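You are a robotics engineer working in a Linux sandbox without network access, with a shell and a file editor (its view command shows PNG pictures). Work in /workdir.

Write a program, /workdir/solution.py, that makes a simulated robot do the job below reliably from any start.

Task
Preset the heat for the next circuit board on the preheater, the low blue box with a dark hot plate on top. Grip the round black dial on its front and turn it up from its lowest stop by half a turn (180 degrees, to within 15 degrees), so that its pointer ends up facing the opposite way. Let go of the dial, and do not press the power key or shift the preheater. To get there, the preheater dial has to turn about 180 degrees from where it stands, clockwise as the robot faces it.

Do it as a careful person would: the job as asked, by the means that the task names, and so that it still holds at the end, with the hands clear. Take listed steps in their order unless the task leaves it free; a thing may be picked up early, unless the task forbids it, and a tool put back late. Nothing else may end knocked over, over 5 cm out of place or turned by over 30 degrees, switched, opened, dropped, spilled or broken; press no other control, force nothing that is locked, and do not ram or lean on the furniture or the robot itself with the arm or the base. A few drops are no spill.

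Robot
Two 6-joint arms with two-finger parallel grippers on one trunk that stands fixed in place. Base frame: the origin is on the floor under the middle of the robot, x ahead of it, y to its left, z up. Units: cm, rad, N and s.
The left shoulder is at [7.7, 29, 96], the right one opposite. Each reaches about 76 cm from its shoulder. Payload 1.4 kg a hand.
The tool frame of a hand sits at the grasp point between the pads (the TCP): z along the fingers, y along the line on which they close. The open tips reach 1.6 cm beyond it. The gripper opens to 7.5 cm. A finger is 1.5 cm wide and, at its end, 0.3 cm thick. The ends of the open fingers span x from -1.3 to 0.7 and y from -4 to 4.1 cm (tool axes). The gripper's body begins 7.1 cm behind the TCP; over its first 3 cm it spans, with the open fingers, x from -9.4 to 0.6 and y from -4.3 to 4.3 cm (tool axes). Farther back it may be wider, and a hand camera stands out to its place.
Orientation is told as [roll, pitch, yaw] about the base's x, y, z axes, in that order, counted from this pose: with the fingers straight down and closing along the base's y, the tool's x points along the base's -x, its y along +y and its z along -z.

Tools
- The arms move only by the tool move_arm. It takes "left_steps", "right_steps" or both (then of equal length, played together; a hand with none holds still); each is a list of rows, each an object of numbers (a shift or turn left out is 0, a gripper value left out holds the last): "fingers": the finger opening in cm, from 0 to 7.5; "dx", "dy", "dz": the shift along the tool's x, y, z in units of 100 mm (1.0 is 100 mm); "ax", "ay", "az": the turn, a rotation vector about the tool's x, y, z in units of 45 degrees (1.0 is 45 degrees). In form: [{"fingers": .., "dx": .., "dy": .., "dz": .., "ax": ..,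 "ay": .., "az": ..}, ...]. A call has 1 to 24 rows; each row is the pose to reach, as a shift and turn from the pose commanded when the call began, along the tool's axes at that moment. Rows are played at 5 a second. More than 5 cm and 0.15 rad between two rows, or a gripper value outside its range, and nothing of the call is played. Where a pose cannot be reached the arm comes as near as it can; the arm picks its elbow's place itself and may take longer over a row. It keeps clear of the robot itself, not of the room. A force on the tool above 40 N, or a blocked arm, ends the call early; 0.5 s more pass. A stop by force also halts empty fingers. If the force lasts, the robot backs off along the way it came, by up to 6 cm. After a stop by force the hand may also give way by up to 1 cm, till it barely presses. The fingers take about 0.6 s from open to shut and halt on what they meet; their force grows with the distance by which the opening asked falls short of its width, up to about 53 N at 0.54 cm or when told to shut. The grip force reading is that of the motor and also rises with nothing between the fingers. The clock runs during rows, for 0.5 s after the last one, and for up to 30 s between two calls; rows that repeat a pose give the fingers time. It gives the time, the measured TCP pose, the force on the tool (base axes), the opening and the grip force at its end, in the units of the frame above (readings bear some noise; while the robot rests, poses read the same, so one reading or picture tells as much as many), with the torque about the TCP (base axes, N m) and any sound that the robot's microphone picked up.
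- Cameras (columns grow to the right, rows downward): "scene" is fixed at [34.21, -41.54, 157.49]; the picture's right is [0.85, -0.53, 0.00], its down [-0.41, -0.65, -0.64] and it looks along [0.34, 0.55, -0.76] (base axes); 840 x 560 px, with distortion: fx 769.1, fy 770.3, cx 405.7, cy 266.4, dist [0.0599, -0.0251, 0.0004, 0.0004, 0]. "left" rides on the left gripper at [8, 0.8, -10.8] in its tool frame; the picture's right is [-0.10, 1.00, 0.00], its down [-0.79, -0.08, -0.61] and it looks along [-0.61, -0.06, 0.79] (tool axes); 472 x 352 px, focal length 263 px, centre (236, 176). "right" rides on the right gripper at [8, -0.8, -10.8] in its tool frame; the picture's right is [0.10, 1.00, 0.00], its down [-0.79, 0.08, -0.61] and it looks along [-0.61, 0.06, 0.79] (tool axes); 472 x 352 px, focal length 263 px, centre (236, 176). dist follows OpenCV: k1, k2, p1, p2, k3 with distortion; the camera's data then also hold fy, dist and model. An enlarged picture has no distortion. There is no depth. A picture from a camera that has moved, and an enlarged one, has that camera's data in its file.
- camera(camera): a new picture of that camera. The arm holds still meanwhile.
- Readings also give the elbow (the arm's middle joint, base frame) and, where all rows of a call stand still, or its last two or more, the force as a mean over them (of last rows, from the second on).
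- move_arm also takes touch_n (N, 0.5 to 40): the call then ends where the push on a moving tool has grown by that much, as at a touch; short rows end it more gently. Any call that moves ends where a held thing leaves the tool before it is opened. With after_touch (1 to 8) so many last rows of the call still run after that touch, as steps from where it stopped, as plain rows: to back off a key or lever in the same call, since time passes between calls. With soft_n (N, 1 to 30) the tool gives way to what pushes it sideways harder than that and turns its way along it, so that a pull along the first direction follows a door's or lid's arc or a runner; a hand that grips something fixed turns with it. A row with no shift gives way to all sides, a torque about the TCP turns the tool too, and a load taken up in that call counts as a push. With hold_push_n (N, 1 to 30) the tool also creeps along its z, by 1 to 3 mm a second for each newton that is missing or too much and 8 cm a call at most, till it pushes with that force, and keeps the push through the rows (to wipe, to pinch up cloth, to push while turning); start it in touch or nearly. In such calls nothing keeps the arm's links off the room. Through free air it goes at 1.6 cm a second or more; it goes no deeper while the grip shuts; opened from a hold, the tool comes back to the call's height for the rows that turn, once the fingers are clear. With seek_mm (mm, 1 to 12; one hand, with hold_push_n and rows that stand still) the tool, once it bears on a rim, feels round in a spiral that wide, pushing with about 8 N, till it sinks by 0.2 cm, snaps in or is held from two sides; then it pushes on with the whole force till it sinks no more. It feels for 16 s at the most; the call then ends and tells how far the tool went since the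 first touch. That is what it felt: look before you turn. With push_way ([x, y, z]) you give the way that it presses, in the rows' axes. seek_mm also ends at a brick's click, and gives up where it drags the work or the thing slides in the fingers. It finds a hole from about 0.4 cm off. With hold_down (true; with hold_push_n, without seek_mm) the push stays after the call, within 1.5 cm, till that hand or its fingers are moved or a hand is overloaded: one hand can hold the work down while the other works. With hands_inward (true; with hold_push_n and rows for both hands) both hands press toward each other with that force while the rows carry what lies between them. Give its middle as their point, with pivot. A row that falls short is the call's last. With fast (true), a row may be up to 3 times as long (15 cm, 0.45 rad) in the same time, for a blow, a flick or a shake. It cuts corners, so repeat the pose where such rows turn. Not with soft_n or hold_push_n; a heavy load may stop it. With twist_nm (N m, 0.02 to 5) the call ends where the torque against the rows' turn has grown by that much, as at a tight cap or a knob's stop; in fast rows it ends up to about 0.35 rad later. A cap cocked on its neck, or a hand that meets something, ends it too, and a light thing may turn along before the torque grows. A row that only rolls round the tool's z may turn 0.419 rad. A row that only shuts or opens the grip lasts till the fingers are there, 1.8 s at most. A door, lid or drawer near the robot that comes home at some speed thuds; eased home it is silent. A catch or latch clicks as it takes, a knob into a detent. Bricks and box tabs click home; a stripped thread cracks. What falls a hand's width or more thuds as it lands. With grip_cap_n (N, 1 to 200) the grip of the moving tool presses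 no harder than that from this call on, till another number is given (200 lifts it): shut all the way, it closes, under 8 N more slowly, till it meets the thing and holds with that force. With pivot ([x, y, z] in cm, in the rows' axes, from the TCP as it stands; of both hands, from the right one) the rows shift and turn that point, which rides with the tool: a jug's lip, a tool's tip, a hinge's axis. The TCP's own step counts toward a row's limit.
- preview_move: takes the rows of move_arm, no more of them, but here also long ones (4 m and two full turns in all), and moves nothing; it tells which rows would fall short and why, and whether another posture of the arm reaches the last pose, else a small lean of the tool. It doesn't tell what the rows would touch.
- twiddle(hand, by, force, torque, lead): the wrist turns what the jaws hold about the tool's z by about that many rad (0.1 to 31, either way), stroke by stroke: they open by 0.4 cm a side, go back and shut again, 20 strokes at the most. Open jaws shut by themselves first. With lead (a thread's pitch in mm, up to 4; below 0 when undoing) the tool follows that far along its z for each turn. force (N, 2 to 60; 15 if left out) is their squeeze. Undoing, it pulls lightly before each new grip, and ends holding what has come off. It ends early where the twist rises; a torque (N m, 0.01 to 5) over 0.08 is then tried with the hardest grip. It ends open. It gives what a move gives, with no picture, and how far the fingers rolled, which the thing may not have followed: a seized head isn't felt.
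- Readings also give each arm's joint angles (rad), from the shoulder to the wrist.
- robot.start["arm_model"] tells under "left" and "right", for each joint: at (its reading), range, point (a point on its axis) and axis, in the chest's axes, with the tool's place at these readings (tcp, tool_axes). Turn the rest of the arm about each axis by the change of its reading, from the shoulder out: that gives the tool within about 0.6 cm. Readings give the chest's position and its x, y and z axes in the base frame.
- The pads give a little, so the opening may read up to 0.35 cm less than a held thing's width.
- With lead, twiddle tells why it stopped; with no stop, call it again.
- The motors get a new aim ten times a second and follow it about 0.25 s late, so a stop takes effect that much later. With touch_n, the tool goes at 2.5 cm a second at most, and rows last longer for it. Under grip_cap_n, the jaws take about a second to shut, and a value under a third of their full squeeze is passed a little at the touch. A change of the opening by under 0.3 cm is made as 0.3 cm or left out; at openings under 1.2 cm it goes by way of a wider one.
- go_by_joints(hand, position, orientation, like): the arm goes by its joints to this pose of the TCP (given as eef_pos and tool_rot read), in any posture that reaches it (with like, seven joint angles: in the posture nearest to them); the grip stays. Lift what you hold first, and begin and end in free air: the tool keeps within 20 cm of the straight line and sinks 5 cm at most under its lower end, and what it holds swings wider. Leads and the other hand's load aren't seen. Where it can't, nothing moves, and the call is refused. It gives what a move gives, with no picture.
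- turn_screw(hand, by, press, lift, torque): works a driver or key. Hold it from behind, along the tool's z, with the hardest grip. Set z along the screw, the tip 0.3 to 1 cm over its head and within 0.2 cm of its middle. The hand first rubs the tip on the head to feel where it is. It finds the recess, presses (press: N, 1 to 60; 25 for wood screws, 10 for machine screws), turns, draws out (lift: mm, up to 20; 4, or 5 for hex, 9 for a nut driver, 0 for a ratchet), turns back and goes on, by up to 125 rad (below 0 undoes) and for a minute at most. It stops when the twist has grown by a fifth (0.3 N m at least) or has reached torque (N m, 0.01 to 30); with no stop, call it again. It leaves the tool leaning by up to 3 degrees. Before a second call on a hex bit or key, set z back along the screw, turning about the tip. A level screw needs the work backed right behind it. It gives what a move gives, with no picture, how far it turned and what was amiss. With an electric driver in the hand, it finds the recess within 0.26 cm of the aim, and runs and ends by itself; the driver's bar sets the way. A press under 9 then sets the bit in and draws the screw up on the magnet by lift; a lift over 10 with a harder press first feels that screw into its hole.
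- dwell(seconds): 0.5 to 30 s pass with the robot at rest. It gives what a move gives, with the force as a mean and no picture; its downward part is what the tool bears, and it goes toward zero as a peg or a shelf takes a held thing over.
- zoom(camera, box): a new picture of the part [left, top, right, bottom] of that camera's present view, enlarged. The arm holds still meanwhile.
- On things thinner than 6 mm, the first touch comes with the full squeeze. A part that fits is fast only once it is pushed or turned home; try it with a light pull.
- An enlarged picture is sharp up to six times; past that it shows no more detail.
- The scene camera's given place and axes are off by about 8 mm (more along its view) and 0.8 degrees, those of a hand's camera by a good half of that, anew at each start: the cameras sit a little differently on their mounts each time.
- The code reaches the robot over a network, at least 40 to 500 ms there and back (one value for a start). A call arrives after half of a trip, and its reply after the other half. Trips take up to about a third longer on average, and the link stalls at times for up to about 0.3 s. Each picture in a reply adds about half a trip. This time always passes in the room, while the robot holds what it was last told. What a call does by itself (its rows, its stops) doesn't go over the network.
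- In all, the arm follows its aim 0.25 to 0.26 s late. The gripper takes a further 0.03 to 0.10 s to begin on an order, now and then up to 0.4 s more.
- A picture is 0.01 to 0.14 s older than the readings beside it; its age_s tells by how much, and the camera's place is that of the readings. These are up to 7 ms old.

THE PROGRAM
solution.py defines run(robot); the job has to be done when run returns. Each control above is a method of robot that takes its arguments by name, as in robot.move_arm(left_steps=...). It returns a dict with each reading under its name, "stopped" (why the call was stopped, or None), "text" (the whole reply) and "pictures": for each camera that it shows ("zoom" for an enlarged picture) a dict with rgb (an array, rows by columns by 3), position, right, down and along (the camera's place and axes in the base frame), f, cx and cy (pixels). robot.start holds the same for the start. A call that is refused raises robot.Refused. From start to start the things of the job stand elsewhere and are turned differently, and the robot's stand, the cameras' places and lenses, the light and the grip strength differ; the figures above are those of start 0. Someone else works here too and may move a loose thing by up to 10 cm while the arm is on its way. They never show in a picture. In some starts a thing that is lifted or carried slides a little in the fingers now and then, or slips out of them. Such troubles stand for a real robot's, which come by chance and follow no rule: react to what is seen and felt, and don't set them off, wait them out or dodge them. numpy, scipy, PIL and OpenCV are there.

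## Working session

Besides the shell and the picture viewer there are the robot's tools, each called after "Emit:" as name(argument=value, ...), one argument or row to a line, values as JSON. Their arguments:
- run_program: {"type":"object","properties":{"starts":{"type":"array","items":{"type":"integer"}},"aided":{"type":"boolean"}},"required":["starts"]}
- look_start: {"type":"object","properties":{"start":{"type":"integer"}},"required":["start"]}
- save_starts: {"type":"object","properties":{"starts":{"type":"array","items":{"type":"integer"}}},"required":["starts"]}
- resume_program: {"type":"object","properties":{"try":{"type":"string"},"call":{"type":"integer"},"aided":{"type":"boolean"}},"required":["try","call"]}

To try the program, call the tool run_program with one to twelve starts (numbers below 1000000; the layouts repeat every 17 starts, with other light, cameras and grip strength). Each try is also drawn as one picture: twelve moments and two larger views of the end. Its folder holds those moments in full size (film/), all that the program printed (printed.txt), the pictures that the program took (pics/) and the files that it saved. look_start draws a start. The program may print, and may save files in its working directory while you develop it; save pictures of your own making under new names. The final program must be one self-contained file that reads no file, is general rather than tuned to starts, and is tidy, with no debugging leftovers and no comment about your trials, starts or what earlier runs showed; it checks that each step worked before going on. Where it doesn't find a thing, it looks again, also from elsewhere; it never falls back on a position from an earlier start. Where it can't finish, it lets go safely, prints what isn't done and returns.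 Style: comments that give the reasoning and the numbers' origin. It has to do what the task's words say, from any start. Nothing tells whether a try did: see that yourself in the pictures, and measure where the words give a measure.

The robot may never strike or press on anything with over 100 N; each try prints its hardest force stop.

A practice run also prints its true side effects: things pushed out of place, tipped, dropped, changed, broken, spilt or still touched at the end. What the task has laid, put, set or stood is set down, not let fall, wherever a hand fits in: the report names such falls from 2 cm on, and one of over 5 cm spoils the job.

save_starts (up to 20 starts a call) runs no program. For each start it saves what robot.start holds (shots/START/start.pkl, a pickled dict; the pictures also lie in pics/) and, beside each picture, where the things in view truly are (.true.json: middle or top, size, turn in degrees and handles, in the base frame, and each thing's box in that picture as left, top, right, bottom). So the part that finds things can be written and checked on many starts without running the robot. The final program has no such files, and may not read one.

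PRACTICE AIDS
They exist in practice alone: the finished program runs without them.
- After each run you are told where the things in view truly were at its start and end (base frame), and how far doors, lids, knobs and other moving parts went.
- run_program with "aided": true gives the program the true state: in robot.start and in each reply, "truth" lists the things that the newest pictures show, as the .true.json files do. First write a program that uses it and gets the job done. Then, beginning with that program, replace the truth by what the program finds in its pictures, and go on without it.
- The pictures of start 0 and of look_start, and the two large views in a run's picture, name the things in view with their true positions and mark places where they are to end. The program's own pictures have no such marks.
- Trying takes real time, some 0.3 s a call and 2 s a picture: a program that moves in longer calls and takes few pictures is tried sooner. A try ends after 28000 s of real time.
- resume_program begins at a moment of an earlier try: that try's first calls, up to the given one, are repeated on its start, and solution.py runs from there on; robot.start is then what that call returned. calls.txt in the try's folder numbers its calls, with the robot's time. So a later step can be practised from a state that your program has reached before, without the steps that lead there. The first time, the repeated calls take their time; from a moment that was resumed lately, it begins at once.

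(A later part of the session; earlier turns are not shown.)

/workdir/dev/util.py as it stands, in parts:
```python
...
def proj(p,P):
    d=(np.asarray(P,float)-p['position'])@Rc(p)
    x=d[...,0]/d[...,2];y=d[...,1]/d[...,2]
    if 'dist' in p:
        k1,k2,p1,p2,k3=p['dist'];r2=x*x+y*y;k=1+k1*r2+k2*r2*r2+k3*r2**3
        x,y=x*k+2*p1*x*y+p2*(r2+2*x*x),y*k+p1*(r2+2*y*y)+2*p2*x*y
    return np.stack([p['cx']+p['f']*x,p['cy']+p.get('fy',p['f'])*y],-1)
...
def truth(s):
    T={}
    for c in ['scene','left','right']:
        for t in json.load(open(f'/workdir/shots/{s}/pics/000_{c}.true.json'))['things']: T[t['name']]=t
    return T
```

View /tmp/a.png

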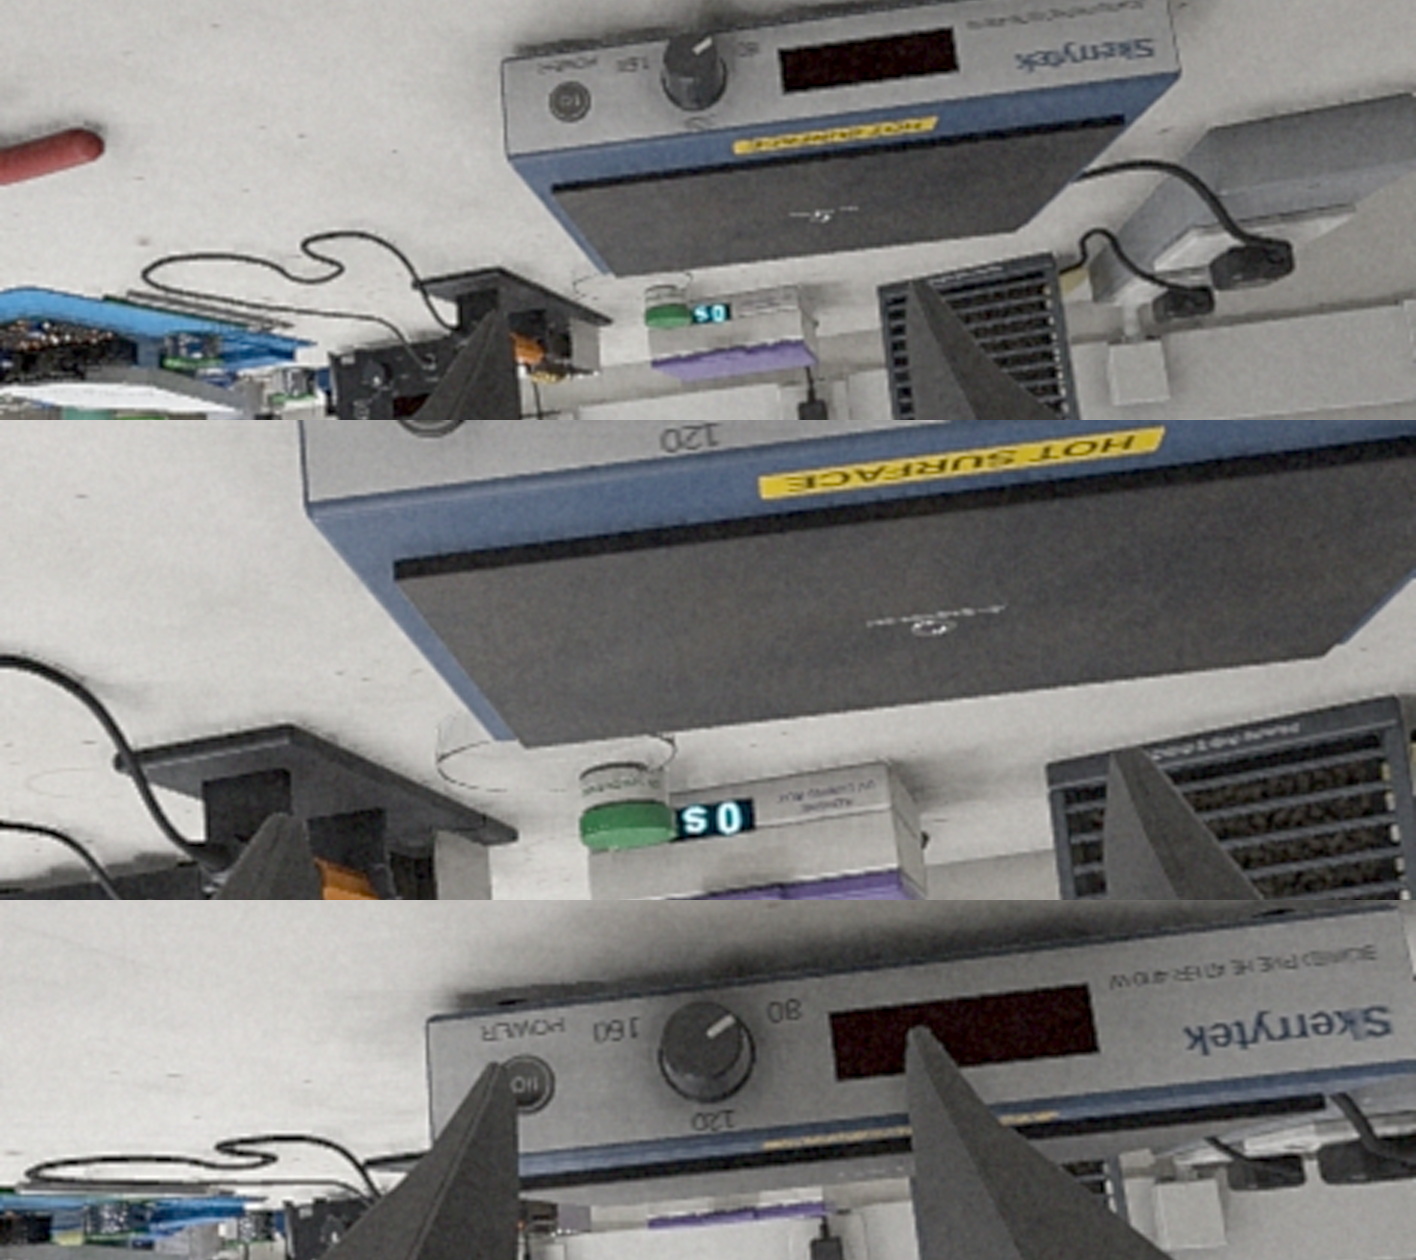

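```bash
cd /workdir/dev; cat > vis.py <<'EOF'
import cv2
import numpy as np
from scipy.spatial.transform import Rotation

X, Y, Z = np.eye(3)
M = dict(panel_x=11.35, panel_z0=0.65, panel_z1=4.3, dx0=-4.4, dx1=1.7, dz0=1.6, dz1=3.3, dy=-8.04,
         label_x=3.55, ly0=-7.3, ly1=-6.4, top=4.6, plate_x=10.6, py0=-5.8, py1=7.1, skirt_r=1.1, skirt_l=0.25,
         face_r=0.85, face_l=1.72, key_x=9.0, key_z=2.6, key_r=0.78, body_x=11.45, plate_z=5.0)
DIAL = np.array([4.6, -8.0, 2.4])


def turn(vector):
    return Rotation.from_rotvec(vector).as_matrix()


def turn_vector(matrix):
    return Rotation.from_matrix(matrix).as_rotvec()


class Pose:
    def __init__(self, p, R):
        self.p, self.R = np.asarray(p, float), np.asarray(R, float)

    def __matmul__(self, other):
        if isinstance(other, Pose):
            return Pose(self.R @ other.p + self.p, self.R @ other.R)
        return np.asarray(other) @ self.R.T + self.p

    def inverse(self):
        return Pose(-self.p @ self.R, self.R.T)

    def nudged(self, shift, spin=(0, 0, 0), about=(0, 0, 0)):
        centre, R = self @ about, turn(spin)
        return Pose(centre + R @ (self.p - centre) + shift, R @ self.R)


class View:
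    def __init__(self, picture):
        self.rgb = picture["rgb"].astype(np.float32)
        self.pose = Pose(picture["position"], np.array([picture[k] for k in ("right", "down", "along")]).T)
        self.f = np.array([picture["f"], picture.get("fy", picture["f"])])
        self.centre = np.array([picture["cx"], picture["cy"]]) - 0.5
        self.k = picture.get("dist", (0, 0))[:2]
        self.free = np.ones(self.rgb.shape[:2], np.float32)
        self.level = cv2.GaussianBlur(self.rgb.mean(2), (0, 0), 6) + 15

    def stretch(self, xy):
        r2 = np.minimum((xy ** 2).sum(-1, keepdims=True), 2.0)
        return 1 + self.k[0] * r2 + self.k[1] * r2 ** 2

    def project(self, points):
        d = (points - self.pose.p) @ self.pose.R
        xy = d[..., :2] / np.maximum(d[..., 2:], 1.0)
        return xy * self.stretch(xy) * self.f + self.centre

    def ray(self, pixel):
        xy = (pixel - self.centre) / self.f
        return self.pose.R @ np.append(xy / self.stretch(xy), 1.0)

    def hide(self, parts, grow):
        for part in parts:
            hull = cv2.convexHull(np.clip(self.project(part), -3000, 3000).astype(np.int32))
            cv2.fillConvexPoly(self.free, hull, 0)
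            cv2.polylines(self.free, [hull], True, 0, 2 * grow + 1)


def sample(image, pixels):
    flat = pixels.reshape(-1, 2).astype(np.float32)
    rows = np.resize(flat, (-(-len(flat) // 1000), 1000, 2))
    values = cv2.remap(image, rows, None, cv2.INTER_LINEAR).reshape(rows.shape[0] * 1000, -1)[:len(flat)]
    return values.reshape(pixels.shape[:-1] + image.shape[2:])


BRIGHTER, LESS_RED, BLUER, MORE_BLUE = (1 / 3, 1 / 3, 1 / 3), (-1, 0, 0), (-1, 0, 1), (0, 0, 1)


def line(a, b, outward, change, name, n):
    a, b = np.array(a, float), np.array(b, float)
    return [(a + t * (b - a), (b - a) / np.linalg.norm(b - a), outward, change, name) for t in (np.arange(n) + 0.5) / n]


def ring(centre, radius, name, n):
    angles = np.arange(n) * 2 * np.pi / n
    return [(centre + radius * d, np.cross(Y, d), d, BRIGHTER, name) for d in np.outer(np.sin(angles), X) + np.outer(np.cos(angles), Z)]


def box_edges(view, box, m=M):
    eye = box.inverse() @ view.pose.p
    edges = []
    g = lambda *k: [m[i] for i in k]
    front, top = (-8 - eye[1]) / np.linalg.norm(eye - DIAL), (eye[2] - 5) / np.linalg.norm(eye - DIAL)
    x0, x1, z0, z1, y = g('dx0', 'dx1', 'dz0', 'dz1', 'dy')
    if front > 0.15:
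        edges += line((x0, y, z0), (x1, y, z0), -Z, BRIGHTER, "display", 14) + line((x0, y, z1), (x1, y, z1), Z, BRIGHTER, "display", 14)
        edges += line((x0, y, z0), (x0, y, z1), -X, BRIGHTER, "display", 8) + line((x1, y, z0), (x1, y, z1), X, BRIGHTER, "display", 8)
        x, z0, z1 = g('panel_x', 'panel_z0', 'panel_z1')
        edges += line((-x, y, z0), (x, y, z0), -Z, LESS_RED, "panel", 36) + line((-x, y, z1), (x, y, z1), Z, LESS_RED, "panel", 36)
        edges += line((x, y, z0), (x, y, z1), X, LESS_RED, "panel_r", 10)
        edges += ring(np.array([m['key_x'], -8.1, m['key_z']]), m['key_r'], "key", 16)
        dial = ring(DIAL - 0.04 * Y, m['skirt_r'], "dial", 32) + ring(DIAL - m['skirt_l'] * Y, m['skirt_r'], "dial", 32) + ring(DIAL - m['face_l'] * Y, m['face_r'], "dial", 32)
        hull = cv2.convexHull(view.project(box @ np.array([e[0] for e in dial])).astype(np.float32))
        inside = lambda e: cv2.pointPolygonTest(hull, tuple(view.project(box @ e[0])), True)
        edges = [e for e in edges if inside(e) < -2] + [e for e in dial if inside(e) < 0.05]
    x, y0, y1, z, zp = g('plate_x', 'py0', 'py1', 'top', 'plate_z')
    if top > 0.02:
        edges += line((-x, y0, z), (x, y0, z), -Y, MORE_BLUE, "plate_f", 20)
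    if top > 0.2:
        edges += line((-x, y1, zp), (x, y1, zp), Y, MORE_BLUE, "plate_b", 20)
        for s in (-1, 1):
            h = z if s * eye[0] > x else zp
            edges += line((s * x, y0, h), (s * x, y1, h), s * X, MORE_BLUE, "plate_s", 14)
        x, y0, y1 = g('label_x', 'ly0', 'ly1')
        edges += line((-x, y0, z), (x, y0, z), -Y, BLUER, "label", 10) + line((-x, y1, z), (x, y1, z), Y, BLUER, "label", 10)
        edges += line((-x, y0, z), (-x, y1, z), -X, BLUER, "label", 3) + line((x, y0, z), (x, y1, z), X, BLUER, "label", 3)
    return edges


FLARE = ((0.7, 0, 1.6), (-0.45, 0, 1.6), (-1.25, 0, 0.69), (-2.1, 0.03, -0.27), (-3.27, 0.12, -1.62))
RIDGE = ((0.7, 0.28, 1.45), (0.7, 0.52, 0.3), (0.7, 0.72, -0.85), (0.72, 0.93, -1.6), (0.72, 1.53, -3.1))
HEEL = ((0.7, 0, -4.3), (0.7, 2.1, -4.3), (-9.4, 0, -4.3), (-9.4, 2.1, -4.3), (-6.2, 0.2, -3.2), (-4.7, 0.2, -2.6))


def finger(points, side, opening):
    return (np.array(points) + opening / 2 * Y) * (1, side, 1)


def finger_edges(opening):
    edges = []
    for side in (-1, 1):
        for outline, outward in ((FLARE, -side * Y), (RIDGE, side * Y)):
            points = finger(outline, side, opening)
            for a, b in zip(points, points[1:]):
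                edges += line(a, b, outward, BRIGHTER, f"finger {side}", 5)
        edges += line(*finger(((0.7, 0.05, 1.6), (0.7, 0.2, 1.6)), side, opening), Z, BRIGHTER, f"tip {side}", 4)
    return edges


def block(x, y, z):
    return np.stack(np.meshgrid(x, y, z), -1).reshape(-1, 3).astype(float)


def hand_parts(opening):
    half = max(opening / 2 + 2.3, 4.3)
    parts = [finger(FLARE + RIDGE + HEEL, side, opening) for side in (-1, 1)]
    return parts + [block((-9.4, 0.7), (-half, half), (-4.3, -10.1))]


class Edges:
    def __init__(self, edges):
        self.points, self.tangents, self.outward, self.change, self.names = (np.array(column) for column in zip(*edges))

    def in_picture(self, view, pose):
        at, ahead, out = (view.project(pose @ (self.points + 0.05 * d)) for d in (0, self.tangents, self.outward))
        normal = (ahead - at)[:, ::-1] * (1, -1)
        normal *= np.sign((normal * (out - at)).sum(1, keepdims=True))
        return at, normal / (np.linalg.norm(normal, axis=1, keepdims=True) + 1e-9)

    def contrast(self, view, image, at, normal, half):
        normal = normal.reshape(len(at), *[1] * (at.ndim - 2), 2)
        step = sample(image, at + half * normal) - sample(image, at - half * normal)
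        usable = sample(view.free, at) > 0.99
        return np.einsum("n...c,nc->n...", step, self.change) / (sample(view.level, at) + 1e-3) * usable


def slide(view, edges, pose, reach, scales):
    image = cv2.GaussianBlur(view.rgb, (0, 0), 1.2)
    shifts = block(*[np.arange(-reach, reach + 1, 1.5)] * 2, 0)[:, :2]
    sight = pose @ edges.points.mean(0) - view.pose.p
    best = (-np.inf, pose)
    for scale in scales:
        trial = pose.nudged(sight * (scale - 1))
        at, normal = edges.in_picture(view, trial)
        score = np.clip(edges.contrast(view, image, at[:, None] + shifts, normal, 1.5), -0.15, 0.3).sum(0)
        if score.max() > best[0]:
            shift = shifts[score.argmax()] / view.f * scale * (sight @ view.pose.R[:, 2])
            best = (score.max(), trial.nudged(view.pose.R[:, :2] @ shift))
    return best[1]


def find_edges(view, image, edges, pose, reach):
    at, normal = edges.in_picture(view, pose)
    offsets = np.arange(-reach, reach + 0.1, 0.25)
    contrast = edges.contrast(view, image, at[:, None] + offsets[:, None] * normal[:, None], normal, 0.75)
    peak = np.zeros_like(contrast)
    peak[:, 1:-1] = contrast[:, 1:-1] * (contrast[:, 1:-1] >= np.maximum(contrast[:, :-2], contrast[:, 2:]))
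    pick = np.clip((np.minimum(peak, 0.5) * np.exp(-(offsets / reach) ** 2)).argmax(1), 1, len(offsets) - 2)
    n = np.arange(len(at))
    a, b, c = (contrast[n, pick + i] for i in (-1, 0, 1))
    offset = offsets[pick] + 0.125 * np.clip((a - c) / np.minimum(a - 2 * b + c, -1e-6), -1, 1)
    return at + offset[:, None] * normal, normal, np.clip((peak[n, pick] - 0.03) / 0.1, 0, 1)


def fit_edges(view, edges, pose, prior, spread, reaches=(6, 4, 3, 2, 2)):
    image = cv2.GaussianBlur(view.rgb, (0, 0), 0.7)
    about = edges.points.mean(0)
    firm = np.repeat(1 / np.array(spread), 3)
    for reach in reaches:
        found, normal, weight = find_edges(view, image, edges, pose, reach)
        miss = lambda p: ((view.project(p @ edges.points) - found) * normal).sum(1)
        for _ in range(3):
            error = miss(pose)
            slope = np.array([miss(pose.nudged(d[:3], d[3:], about)) - error for d in 1e-4 * np.eye(6)]).T / 1e-4
            w = np.sqrt(weight) / (1 + (3 * error / reach) ** 2)
            off = np.r_[pose @ about - prior @ about, turn_vector(pose.R @ prior.R.T)]
            step = np.linalg.lstsq(np.vstack([slope * w[:, None], np.diag(firm)]), -np.r_[error * w, off * firm], rcond=None)[0]
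            pose = pose.nudged(step[:3], step[3:], about)
    seen = sample(view.free, view.project(pose @ edges.points)) > 0.99
    good = (np.abs(miss(pose)) < 0.8) & (weight > 0.3) & seen
    return pose, {str(name): (int(good[edges.names == name].sum()), int(seen[edges.names == name].sum())) for name in np.unique(edges.names)}


def spots():
    span = np.linspace
    table = [  # points, facing, brightness, blueness
        (block(span(-3, 3, 8), -6.85, 4.6), Z, 0.6, -1.0),
        (block(np.r_[span(-10.5, -4.5, 6), span(4.5, 10.5, 6)], (-7.3, -6.5), 4.6), Z, 0.35, 0.45),
        (block((-11.1, 11.1), span(-5, 7, 6), 4.6), Z, 0.35, 0.45),
        (block(span(-9.8, 9.8, 8), span(-5, 6.3, 5), 5.0), Z, 0.25, 0),
        (block(np.r_[span(-10.5, -5.2, 5), 2.4, 6.8, 7.5, 10.5], -8, (1.2, 2.4, 3.8)), -Y, 0.6, 0),
        (block(span(-3.9, 1.2, 6), -8, (2.0, 2.9)), -Y, 0.0, 0),
        (block((4.2, 5.0), (-8.3, -9.5), (2.0, 2.8)), -Y, 0.15, 0),
        (block(-11.5, span(-7, 7, 6), (1.5, 3.5)), -X, 0.2, 0.45),
        (block(11.5, span(-7, 7, 6), (1.5, 3.5)), X, 0.2, 0.45),
        (np.r_[block((-12.7, 12.7), span(-8, 8, 6), 4.6), block(span(-11, 11, 8), 9.2, 4.6)], Z, 0.9, 0),
    ]
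    return [np.concatenate([np.broadcast_to(row[i], (len(row[0]),) + np.shape(row[i])[-1:]) for row in table]) for i in range(4)]


SPOTS, SPOT_FACING, SPOT_BRIGHTNESS, SPOT_BLUENESS = spots()
LABEL = np.array([0, -6.85, 4.6])


def likeness(view, colours, label, R):
    """label (n,3), R (n,3,3)"""
    points = label[:, None] + (SPOTS - LABEL) @ R.transpose(0, 2, 1)
    sight = view.pose.p - points
    facing = (sight * (SPOT_FACING @ R.transpose(0, 2, 1))).sum(-1) / np.linalg.norm(sight, axis=-1)
    values = sample(colours, view.project(points))
    weight = np.clip(3 * facing, 0, 1)
    share = (weight * values[..., 2]).sum(1) / (weight.sum(1) + 1e-6)
    weight = weight * values[..., 2]
    weight /= weight.sum(1, keepdims=True) + 1e-6
    score = 0
    for a, b in ((values[..., 0], SPOT_BRIGHTNESS), (values[..., 1], SPOT_BLUENESS)):
        a, b = a - (weight * a).sum(1, keepdims=True), b - (weight @ b)[:, None]
        score = score + 0.5 * (weight * a * b).sum(1) / np.sqrt(((weight * a * a).sum(1) + 1e-3) * ((weight * b * b).sum(1) + 1e-3))
    return score * np.minimum(1, share / 0.6)


def search_box(view, tilt, heights=np.arange(60, 112, 3.0)):
    rgb = cv2.GaussianBlur(view.rgb, (0, 0), 0.8)
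    grey = rgb.mean(2)
    bench = grey > np.percentile(grey, 75)
    r, g, b = (rgb / rgb[bench].mean(0)).transpose(2, 0, 1)
    blueness = (b - r) / (b + r + 0.15)
    colours = np.dstack([np.minimum((r + g + b) / 3, 1) ** 0.7, np.clip(blueness, -0.6, 0.3), view.free]).astype(np.float32)
    yellow = ((np.minimum(r, g) - b) / (r + b + 0.15) > 0.17) & (g > 0.65 * r) & (view.free > 0)
    count, marks = cv2.connectedComponents(cv2.dilate(yellow.astype(np.uint8), np.ones((5, 5))))
    near_blue = cv2.blur((blueness > 0.08).astype(np.float32), (15, 15))
    blobs = [np.argwhere(yellow & (marks == i)) for i in range(1, count)]
    blobs = sorted((p for p in blobs if len(p) >= 4), key=lambda p: -near_blue[tuple(p.T)].sum())[:6]
    rng = np.random.default_rng(0)
    best = (0, None)
    for blob in blobs:
        ray = view.ray(blob.mean(0)[::-1])
        height, yaw, along = block(heights, np.radians(np.arange(0, 360, 8)), (-2, 0, 2)).T
        R = turn(np.outer(yaw, Z))
        distance = (height - view.pose.p[2]) / min(ray[2], -1e-3)
        label = view.pose.p + np.outer(distance, ray) + along[:, None] * R[:, :, 0]
        score = likeness(view, colours, label, R) * (distance > 10)
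        if score.max() < 0.25:
            continue
        label, R = label[score.argmax()], R[score.argmax()]
        start = np.zeros(7)
        spread = np.diag(np.array([0.4, 0.4, 0.4, 0.04, tilt, tilt, 0.07]) ** 2)
        for _ in range(12):
            d = rng.multivariate_normal(start, spread, 200)
            labels, Rs = label + d[:, :3] + np.outer(d[:, 3], label - view.pose.p), turn(d[:, 4:]) @ R
            score = likeness(view, colours, labels, Rs)
            elite = np.argsort(0.005 * (d[:, 4:6] ** 2).sum(1) / tilt ** 2 - score)[:25]
            start, spread = d[elite].mean(0), 0.4 * spread + np.cov(d[elite].T)
        i = elite[0]
        if score[i] > best[0]:
            best = (score[i], Pose(labels[i] - Rs[i] @ LABEL, Rs[i]))
    return best
EOF
cat > t_scene.py <<'EOF'
from vis import *
from util import start,truth
import glob,time,sys
np.set_printoptions(precision=2,suppress=True,linewidth=220)
S=sorted(int(p.split('/')[-1]) for p in glob.glob('../shots/*'))
for s in S:
    st=start(s);b=truth(s)['board preheater'];T=Pose(np.array(b['centre'])-2.5*Z,turn(np.radians(b['yaw'])*Z))
    v=View(st['pictures']['scene']);t=time.time()
    sc,B=search_box(v,0.015)
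    if B is None: print(s,'none');continue
    f=lambda B:(B@DIAL-T@DIAL,np.degrees(turn_vector(B.R@T.R.T)))
    t1=time.time()-t
    up=Pose(B.p,turn(np.arctan2(B.R[1,0],B.R[0,0])*Z))
    B2,c=fit_edges(v,Edges(box_edges(v,B)),B,up,(3,0.02),(4,3,2,2))
    print(s,'%.2f %.1fs'%(sc,t1),*f(B),'|',*f(B2),sum(a for a,b in c.values()),sum(b for a,b in c.values()))
EOF
python3 t_scene.py
```

```text
0 0.87 0.3s [ 2.94  0.34 -2.71] [0.16 0.24 0.2 ] | [ 2.35 -0.9  -1.16] [ 0.31 -0.95 -1.04] 247 269
1 0.93 0.1s [ 0.96 -0.05 -0.63] [-0.03  0.08  0.8 ] | [ 1.63  0.16 -2.08] [ 0.4  -1.14  0.01] 247 269
2 0.90 0.2s [-0.69  0.1  -0.12] [-0.07 -0.   -0.87] | [ 0.71 -1.2  -2.18] [-1.02 -1.07 -0.2 ] 242 270
3 0.91 0.3s [ 1.17  0.12 -0.19] [ 0.01 -0.27  1.16] | [ 1.28  0.9  -1.25] [ 1.51 -1.78  0.16] 249 270
4 0.59 0.2s [ 1.97 -0.73 -1.03] [ 0.53 -0.59  2.14] | [ 3.73 -1.74 -2.06] [-0.51 -1.37  2.11] 148 272
5 0.85 0.4s [-0.39 -0.09 -0.72] [-0.35  0.16 -1.07] | [-0.43 -0.37 -1.35] [-0.66 -0.66 -0.71] 218 271
6 0.83 0.6s [ 0.27  1.05 -0.97] [ 0.39 -0.56  0.85] | [ 0.36  0.81 -1.  ] [ 0.67 -0.62  2.14] 230 269
7 0.94 0.7s [ 0.1  -0.58 -2.7 ] [-0.11 -0.04 -0.05] | [ 0.53 -0.7  -3.58] [ 0.01 -0.29  0.41] 217 269
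8 0.88 0.4s [ 0.6  -1.41 -3.17] [-0.21 -0.07 -0.74] | [ 0.42 -1.35 -2.87] [ 0.07 -0.26 -0.73] 235 267
9 0.77 0.5s [-1.52 -1.18 -0.39] [ 0.52  0.5  -1.82] | [-1.52 -0.71  0.09] [-0.11 -0.28 -0.42] 221 268
10 0.85 0.2s [ 1.51  0.04 -0.84] [-0.13  0.02  0.19] | [ 1.53 -0.27 -0.91] [ 0.24 -2.64  1.19] 228 268
11 0.82 0.1s [-1.34  0.86  0.52] [-0.3   0.02  2.16] | [-1.01  0.93  0.6 ] [-0.08  0.26 -0.1 ] 94 94
12 0.59 0.5s [15.9  -3.02 -7.28] [   0.36    0.89 -172.05] | [15.97 -3.21 -7.41] [   0.9     0.37 -172.62] 23 94
13 0.78 0.6s [-1.07 -0.63 -0.88] [0.53 0.13 0.41] | [-0.92 -1.   -1.04] [-0.29 -0.07  0.69] 217 267
14 0.79 0.4s [-2.58 -5.1  -4.15] [ 0.17 -0.44 -1.46] | [-1.91 -1.39 -2.15] [-0.56  0.06 -1.15] 223 269
15 0.87 0.2s [-1.19 -0.29 -2.17] [ 0.4  -0.24  0.08] | [-1.17  0.02 -2.38] [-0.2   0.2  -0.93] 246 270
16 0.93 0.5s [-1.01  0.43 -0.58] [ 0.21 -0.09  0.04] | [-0.67  0.29 -1.08] [-0.21 -1.18  0.86] 216 269
17 0.84 0.1s [ 1.11  2.01 -2.44] [-0.01  0.34  1.97] | [ 0.68  1.49 -1.86] [ 1.31 -0.68  0.5 ] 231 269
18 0.82 0.6s [ 2.64 -0.08 -2.91] [ 0.1   0.27 -1.69] | [ 2.06  0.52 -1.91] [-0.17 -1.78 -0.64] 221 268
19 0.87 0.3s [-0.12  0.92 -0.57] [ 0.1  -0.13 -0.8 ] | [ 0.9  -0.44 -2.35] [-0.71 -1.58 -0.01] 234 269
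20 0.90 0.5s [-0.42  1.06 -2.23] [ 0.18 -0.17 -0.79] | [-1.16  0.5  -0.58] [ 1.19 -0.17  0.34] 238 269
21 0.59 0.3s [ 5.97 -6.69 -4.55] [-0.24 -0.46  0.1 ] | [ 3.26 -4.18 -2.32] [-0.81 -1.32  1.33] 163 271
22 0.79 0.1s [-1.33 -0.35 -2.49] [-0.25 -0.08 -0.11] | [-0.58  0.24 -1.09] [ 0.28  0.6  -0.27] 85 94
23 0.78 0.5s [ 1.28 -1.24  0.81] [ 0.31  0.07 -1.04] | [ 1.57 -1.63  0.69] [-0.43 -0.74  0.59] 212 268
24 0.83 0.6s [ 1.64 -1.66 -2.99] [-0.05  0.12  0.63] | [ 1.02 -0.81 -1.86] [ 0.88 -2.14  1.13] 224 270
25 0.78 0.1s [ 0.86  0.08 -1.91] [ 0.27  0.11 -1.  ] | [ 2.    0.79 -0.5 ] [-0.21 -0.94 -0.7 ] 214 265
26 0.80 0.5s [ 3.11 -0.14 -0.51] [0.05 0.09 0.3 ] | [2.22 1.54 1.21] [-0.15 -1.87  0.42] 233 269
27 0.83 0.6s [ 0.31 -0.86 -1.73] [0.1  0.26 1.49] | [-0.13 -0.54 -1.25] [ 0.52 -0.03  1.34] 223 269
28 0.87 0.1s [-1.78 -0.15 -2.25] [ 0.   -0.18 -2.4 ] | [-1.01 -0.51 -1.01] [-0.31 -1.27 -0.72] 82 94
29 0.85 0.2s [ 2.02  0.06 -1.3 ] [ 0.15  0.53 -1.14] | [ 1.81 -0.23 -0.6 ] [-0.12 -0.3  -1.31] 88 94
30 0.94 0.1s [1.09 0.02 0.98] [-0.09  0.1  -0.3 ] | [ 2.06 -0.33 -0.98] [-0.46 -1.61  0.1 ] 236 269
31 0.63 0.4s [-0.35  1.33  0.24] [ 0.23  0.08 -0.28] | [-0.41  1.1   0.26] [ 0.17  0.12 -0.07] 129 270
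32 0.84 0.2s [-0.07  1.9  -1.15] [0.08 0.25 2.24] | [-0.17  1.57 -0.99] [ 2.34 -0.06  1.49] 244 268
33 0.81 0.5s [ 0.35 -1.47 -1.34] [-0.1   0.36 -0.22] | [ 0.41 -1.83 -1.52] [-0.64 -0.42 -0.63] 231 267
36 0.87 0.4s [ 3.22  1.61 -1.05] [0.36 0.45 0.74] | [ 3.24  1.12 -1.07] [-0.18 -0.44  0.84] 225 271
38 0.87 0.4s [ 2.1   0.72 -2.83] [-0.06 -0.13  0.96] | [ 1.01  0.56 -1.38] [ 0.4  -0.71  0.49] 220 264
46 0.88 0.5s [ 3.22 -1.03 -0.9 ] [ 0.17 -0.25 -1.17] | [ 1.78 -1.14  0.13] [-1.03 -1.28 -0.86] 235 268
```

```bash
cd /workdir; ls -la . dev; cat dev/util.py; echo ------; cat dev/kin.py; echo ------; cat dev/base2.py
```

```text
.:
total 36
drwxr-xr-x  7 agent agent 4096 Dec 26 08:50 .
drwxr-xr-x 22 root  root  4096 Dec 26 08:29 ..
drwxr-xr-x  2 agent agent 4096 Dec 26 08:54 dev
drwxr-xr-x  2 agent agent 4096 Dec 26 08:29 pics
drwxr-xr-x 18 agent agent 4096 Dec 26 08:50 runs
drwxr-xr-x 39 agent agent 4096 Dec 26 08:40 shots
-rw-r--r--  1 agent agent 4929 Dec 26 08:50 solution.py
drwxr-xr-x  3 agent agent 4096 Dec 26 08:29 start0

dev:
total 60
drwxr-xr-x 2 agent agent  4096 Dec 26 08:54 .
drwxr-xr-x 7 agent agent  4096 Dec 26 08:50 ..
-rw-r--r-- 1 agent agent   773 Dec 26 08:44 an1.py
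-rw-r--r-- 1 agent agent  1236 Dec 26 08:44 an2.py
-rw-r--r-- 1 agent agent  2657 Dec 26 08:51 an3.py
-rw-r--r-- 1 agent agent   387 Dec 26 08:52 an4.py
-rw-r--r-- 1 agent agent  2015 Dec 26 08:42 base.py
-rw-r--r-- 1 agent agent  4072 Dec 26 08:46 base2.py
-rw-r--r-- 1 agent agent  2806 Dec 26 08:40 kin.py
-rw-r--r-- 1 agent agent   758 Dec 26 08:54 t_scene.py
-rw-r--r-- 1 agent agent  1215 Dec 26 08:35 util.py
-rw-r--r-- 1 agent agent 14201 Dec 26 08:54 vis.py
import json,pickle,numpy as np,cv2
from scipy.spatial.transform import Rotation as Rot
def loadpic(path):
    c=json.load(open(path+'.json'))
    c={k:(np.array(v) if isinstance(v,list) else v) for k,v in c.items()}
    c['rgb']=cv2.imread(path+'.png')[...,::-1].copy()
    return c
def Rc(p): return np.array([p['right'],p['down'],p['along']]).T
def proj(p,P):
    d=(np.asarray(P,float)-p['position'])@Rc(p)
    x=d[...,0]/d[...,2];y=d[...,1]/d[...,2]
    if 'dist' in p:
        k1,k2,p1,p2,k3=p['dist'];r2=x*x+y*y;k=1+k1*r2+k2*r2*r2+k3*r2**3
        x,y=x*k+2*p1*x*y+p2*(r2+2*x*x),y*k+p1*(r2+2*y*y)+2*p2*x*y
    return np.stack([p['cx']+p['f']*x,p['cy']+p.get('fy',p['f'])*y],-1)
def ray(p,uv):
    uv=np.asarray(uv,float)
    return np.stack([(uv[...,0]-p['cx'])/p['f'],(uv[...,1]-p['cy'])/p['f'],np.ones(uv.shape[:-1])],-1)@Rc(p).T
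def onplane(p,uv,P0,n):
    r=ray(p,uv);t=((np.array(P0)-p['position'])@n)/(r@n)
    return p['position']+r*t[...,None]
def start(s): return pickle.load(open(f'/workdir/shots/{s}/start.pkl','rb'))
def truth(s):
    T={}
    for c in ['scene','left','right']:
        for t in json.load(open(f'/workdir/shots/{s}/pics/000_{c}.true.json'))['things']: T[t['name']]=t
    return T
------
from util import *
def rotv(v): return Rot.from_rotvec(v).as_matrix()
class Arm:
    def __init__(s,st,hand):
        m=st['arm_model'][hand];k=[0,1,3,4,5,6]
        C=np.array(st['chest axes']).T;o=np.array(st['chest position'])
        s.at=np.array(m['at'])[k];s.lim=np.array(m['range'])[k]
        s.pt=np.array(m['point'])[k]@C.T+o;s.ax=np.array(m['axis'])[k]@C.T
        s.ax/=np.linalg.norm(s.ax,axis=1)[:,None]
        s.p0=C@m['tcp']+o;s.R0=Rot.from_matrix(C@np.array(m['tool_axes']).T).as_matrix()
        s.K=np.array([[[0,-a[2],a[1]],[a[2],0,-a[0]],[-a[1],a[0],0]] for a in s.ax]);s.K2=s.K@s.K
    def fk(s,q):
        R=np.eye(3);t=np.zeros(3);P=[];A=[]
        for i in range(6):
            P.append(R@s.pt[i]+t);A.append(R@s.ax[i])
            d=q[i]-s.at[i];Ri=np.eye(3)+np.sin(d)*s.K[i]+(1-np.cos(d))*s.K2[i]
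            t=t+R@(s.pt[i]-Ri@s.pt[i]);R=R@Ri
        return R@s.p0+t,R@s.R0,np.array(P),np.array(A)
    def ik(s,p,R,q=None,margin=0.03,it=60):
        q=s.at.copy() if q is None else q.copy()
        for _ in range(it):
            pp,RR,P,A=s.fk(q)
            e=np.r_[p-pp,20*Rot.from_matrix(R@RR.T).as_rotvec()]
            if np.linalg.norm(e)<0.02: return q,True
            J=np.vstack([np.cross(A,pp-P).T,20*A.T])
            dq=J.T@np.linalg.solve(J@J.T+0.5*np.eye(6),e)
            dq*=min(1,0.35/np.abs(dq).max())
            q=np.clip(q+dq,s.lim[:,0]+margin,s.lim[:,1]-margin)
        return q,False
def grasp(b,alpha,phi,flip=False,out=1.9,up=0.7):
    Rb=Rot.from_euler('z',b['yaw'],degrees=True).as_matrix()
    a=Rb[:,1];side=Rb[:,0];u=Rb[:,2]
    piv=np.array(b['centre'])+Rb@[4.6,-8,-0.1]
    al,ph=np.radians([alpha,phi])
    r=np.cos(ph)*u+np.sin(ph)*side
    z=np.cos(al)*a-np.sin(al)*r;x=(np.sin(al)*a+np.cos(al)*r)*(1 if flip else -1)
    return piv-out*a+up*r,np.array([x,np.cross(z,x),z]).T
if __name__=='__main__':
    np.set_printoptions(precision=2,suppress=True)
    for s in range(17):
        st=start(s);b=truth(s)['board preheater']
        for hand in ('left','right'):
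            A=Arm(st,hand);line=f'{s:2d} {hand:5s}'
            for alpha in (50,45,40,30):
                ok=[]
                for phi in range(-60,61,10):
                    p,R=grasp(b,alpha,phi)
                    q,g=A.ik(p,R)
                    ok.append('#' if g else '.')
                line+=f'  a{alpha} '+''.join(ok)
            for alpha in (90,60):
                ok=[]
                for phi in range(-60,61,10):
                    p,R=grasp(b,alpha,phi,True,1.3,0.5)
                    g=False
                    for j6 in (-1.9,1.9):
                        q0=A.at.copy();q0[5]=j6
                        g|=A.ik(p,R,q0)[1]
                    ok.append('#' if g else '.')
                line+=f'  F{alpha} '+''.join(ok)
            print(line)
------
import numpy as np, pickle, cv2
from scipy.spatial.transform import Rotation as Rot
np.set_printoptions(precision=2,suppress=True,linewidth=200)
R0=np.diag([-1.,1,-1]);K=[0,1,3,4,5,6]
def pose(r,h): return np.array(r[h+'_eef_pos']),Rot.from_euler('xyz',r[h+'_tool_rot']).as_matrix()@R0
def rv(R): return Rot.from_matrix(R).as_rotvec()
def rm(v): return Rot.from_rotvec(v).as_matrix()
def grasp(b,alpha,phi,flip=False,out=1.9,up=0.7):
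    Rb=Rot.from_euler('z',b['yaw'],degrees=True).as_matrix()
    a=Rb[:,1];side=Rb[:,0];u=Rb[:,2]
    piv=np.array(b['centre'])+Rb@[4.6,-8,-0.1]
    al,ph=np.radians([alpha,phi])
    r=np.cos(ph)*u+np.sin(ph)*side
    z=np.cos(al)*a-np.sin(al)*r;x=(np.sin(al)*a+np.cos(al)*r)*(1 if flip else -1)
    return piv-out*a+up*r,np.array([x,np.cross(z,x),z]).T
H=np.array([4,15,10,9,6,7])*1e-3
class Arm:
    def __init__(s,robot,hand):
        st=robot.start;s.robot=robot;s.h=hand
        m=st['arm_model'][hand]
        C=np.array(st['chest axes']).T;o=np.array(st['chest position'])
        s.at=np.array(m['at'])[K];s.lim=np.array(m['range'])[K]
        s.pt=np.array(m['point'])[K]@C.T+o;s.ax=np.array(m['axis'])[K]@C.T
        s.ax/=np.linalg.norm(s.ax,axis=1)[:,None]
        s.p0=C@m['tcp']+o;s.R0=Rot.from_matrix(C@np.array(m['tool_axes']).T).as_matrix()
        s.K=np.array([[[0,-a[2],a[1]],[a[2],0,-a[0]],[-a[1],a[0],0]] for a in s.ax]);s.K2=s.K@s.K
        s.q=s.at.copy();s.e=np.zeros(6);s.r=st;s.raw=s.at.copy();s.log=[]
    def fk(s,q):
        R=np.eye(3);t=np.zeros(3);P=[];A=[]
        for i in range(6):
            P.append(R@s.pt[i]+t);A.append(R@s.ax[i])
            d=q[i]-s.at[i];Ri=np.eye(3)+np.sin(d)*s.K[i]+(1-np.cos(d))*s.K2[i]
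            t=t+R@(s.pt[i]-Ri@s.pt[i]);R=R@Ri
        return R@s.p0+t,R@s.R0,np.array(P),np.array(A)
    def ik(s,p,R,q,margin=0.03,it=60):
        q=q.copy()
        for _ in range(it):
            pp,RR,P,A=s.fk(q)
            e=np.r_[p-pp,20*rv(R@RR.T)]
            if np.linalg.norm(e)<0.003: return q
            J=np.vstack([np.cross(A,pp-P).T,20*A.T])
            dq=J.T@np.linalg.solve(J@J.T+0.1*np.eye(6),e)
            dq*=min(1,0.35/np.abs(dq).max())
            q=np.clip(q+dq,s.lim[:,0]+margin,s.lim[:,1]-margin)
        raise ValueError('ik')
    def play(s,Q,fingers=None,comp=1.0,hold=1,**kw):
        c0=s.q+s.e;p0,R0_=s.fk(c0)[:2];rows=[];e=s.e.copy();qp=s.q
        for q in Q:
            d=q-qp
            e=np.where(np.abs(d)>0.0015,np.sign(d)*H*comp,e);qp=np.where(np.abs(d)>0.0015,q,qp)
            c=q+e;p,R=s.fk(c)[:2]
            row=dict(zip(('dx','dy','dz','ax','ay','az'),map(float,np.r_[R0_.T@(p-p0)/10,rv(R0_.T@R)/(np.pi/4)])))
            if fingers is not None: row['fingers']=fingers
            rows.append(row)
        s.r=s.robot.move_arm(**{s.h+'_steps':rows+[rows[-1]]*hold},**kw)
        s.raw=s.raw+c-c0
        s.q=np.array(s.r[s.h+'_joint angles'])[K];s.e=np.clip(c-s.q,-H*1.2,H*1.2)
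        s.goal=Q[-1]
    def path(s,poses,fingers=None,tag='',**kw):
        Q=[];q=s.q
        for p,R in poses: q=s.ik(p,R,q);Q.append(q)
        for i in range(0,len(Q),22): s.play(Q[i:i+22],fingers,**kw)
        pm,Rm=pose(s.r,s.h)
        extra=[k for k in s.r if 'short' in k]
        print(tag,'t',s.r['t'],'err',pm-p,np.round(np.degrees(rv(Rm@R.T)),1),'dq',np.round(1000*(s.q-s.goal)),'raw',np.round(1000*(s.raw-s.q)),'F',s.r[s.h+'_wrist_force'],'T',s.r[s.h+'_torque'],'w',s.r[s.h+'_gripper_width'],s.r[s.h+'_grasp_force'],s.r['stopped'] or '',[(k,s.r[k]) for k in extra] or '')
    def to(s,p,R,fingers=None,step=2.5,**kw):
        p0,R0_=s.fk(s.q)[:2]
        w=rv(R0_.T@R);n=int(max(1,np.ceil(np.linalg.norm(p-p0)/step),np.ceil(np.linalg.norm(w)/0.08)))
        s.path([(p0+(p-p0)*t,R0_@rm(w*t)) for t in np.arange(1,n+1)/n],fingers,**kw)
    def shot(s,tag,box=None,cam=None):
        r=s.robot.zoom(camera=cam or s.h,box=box) if box else s.robot.camera(camera=cam or s.h)
        s.log.append((tag,list(r['pictures'].values())[0],{k:v for k,v in s.r.items() if k!='pictures'},r['truth']))
def things(r): return {t['name']:t for t in r['truth']}
```

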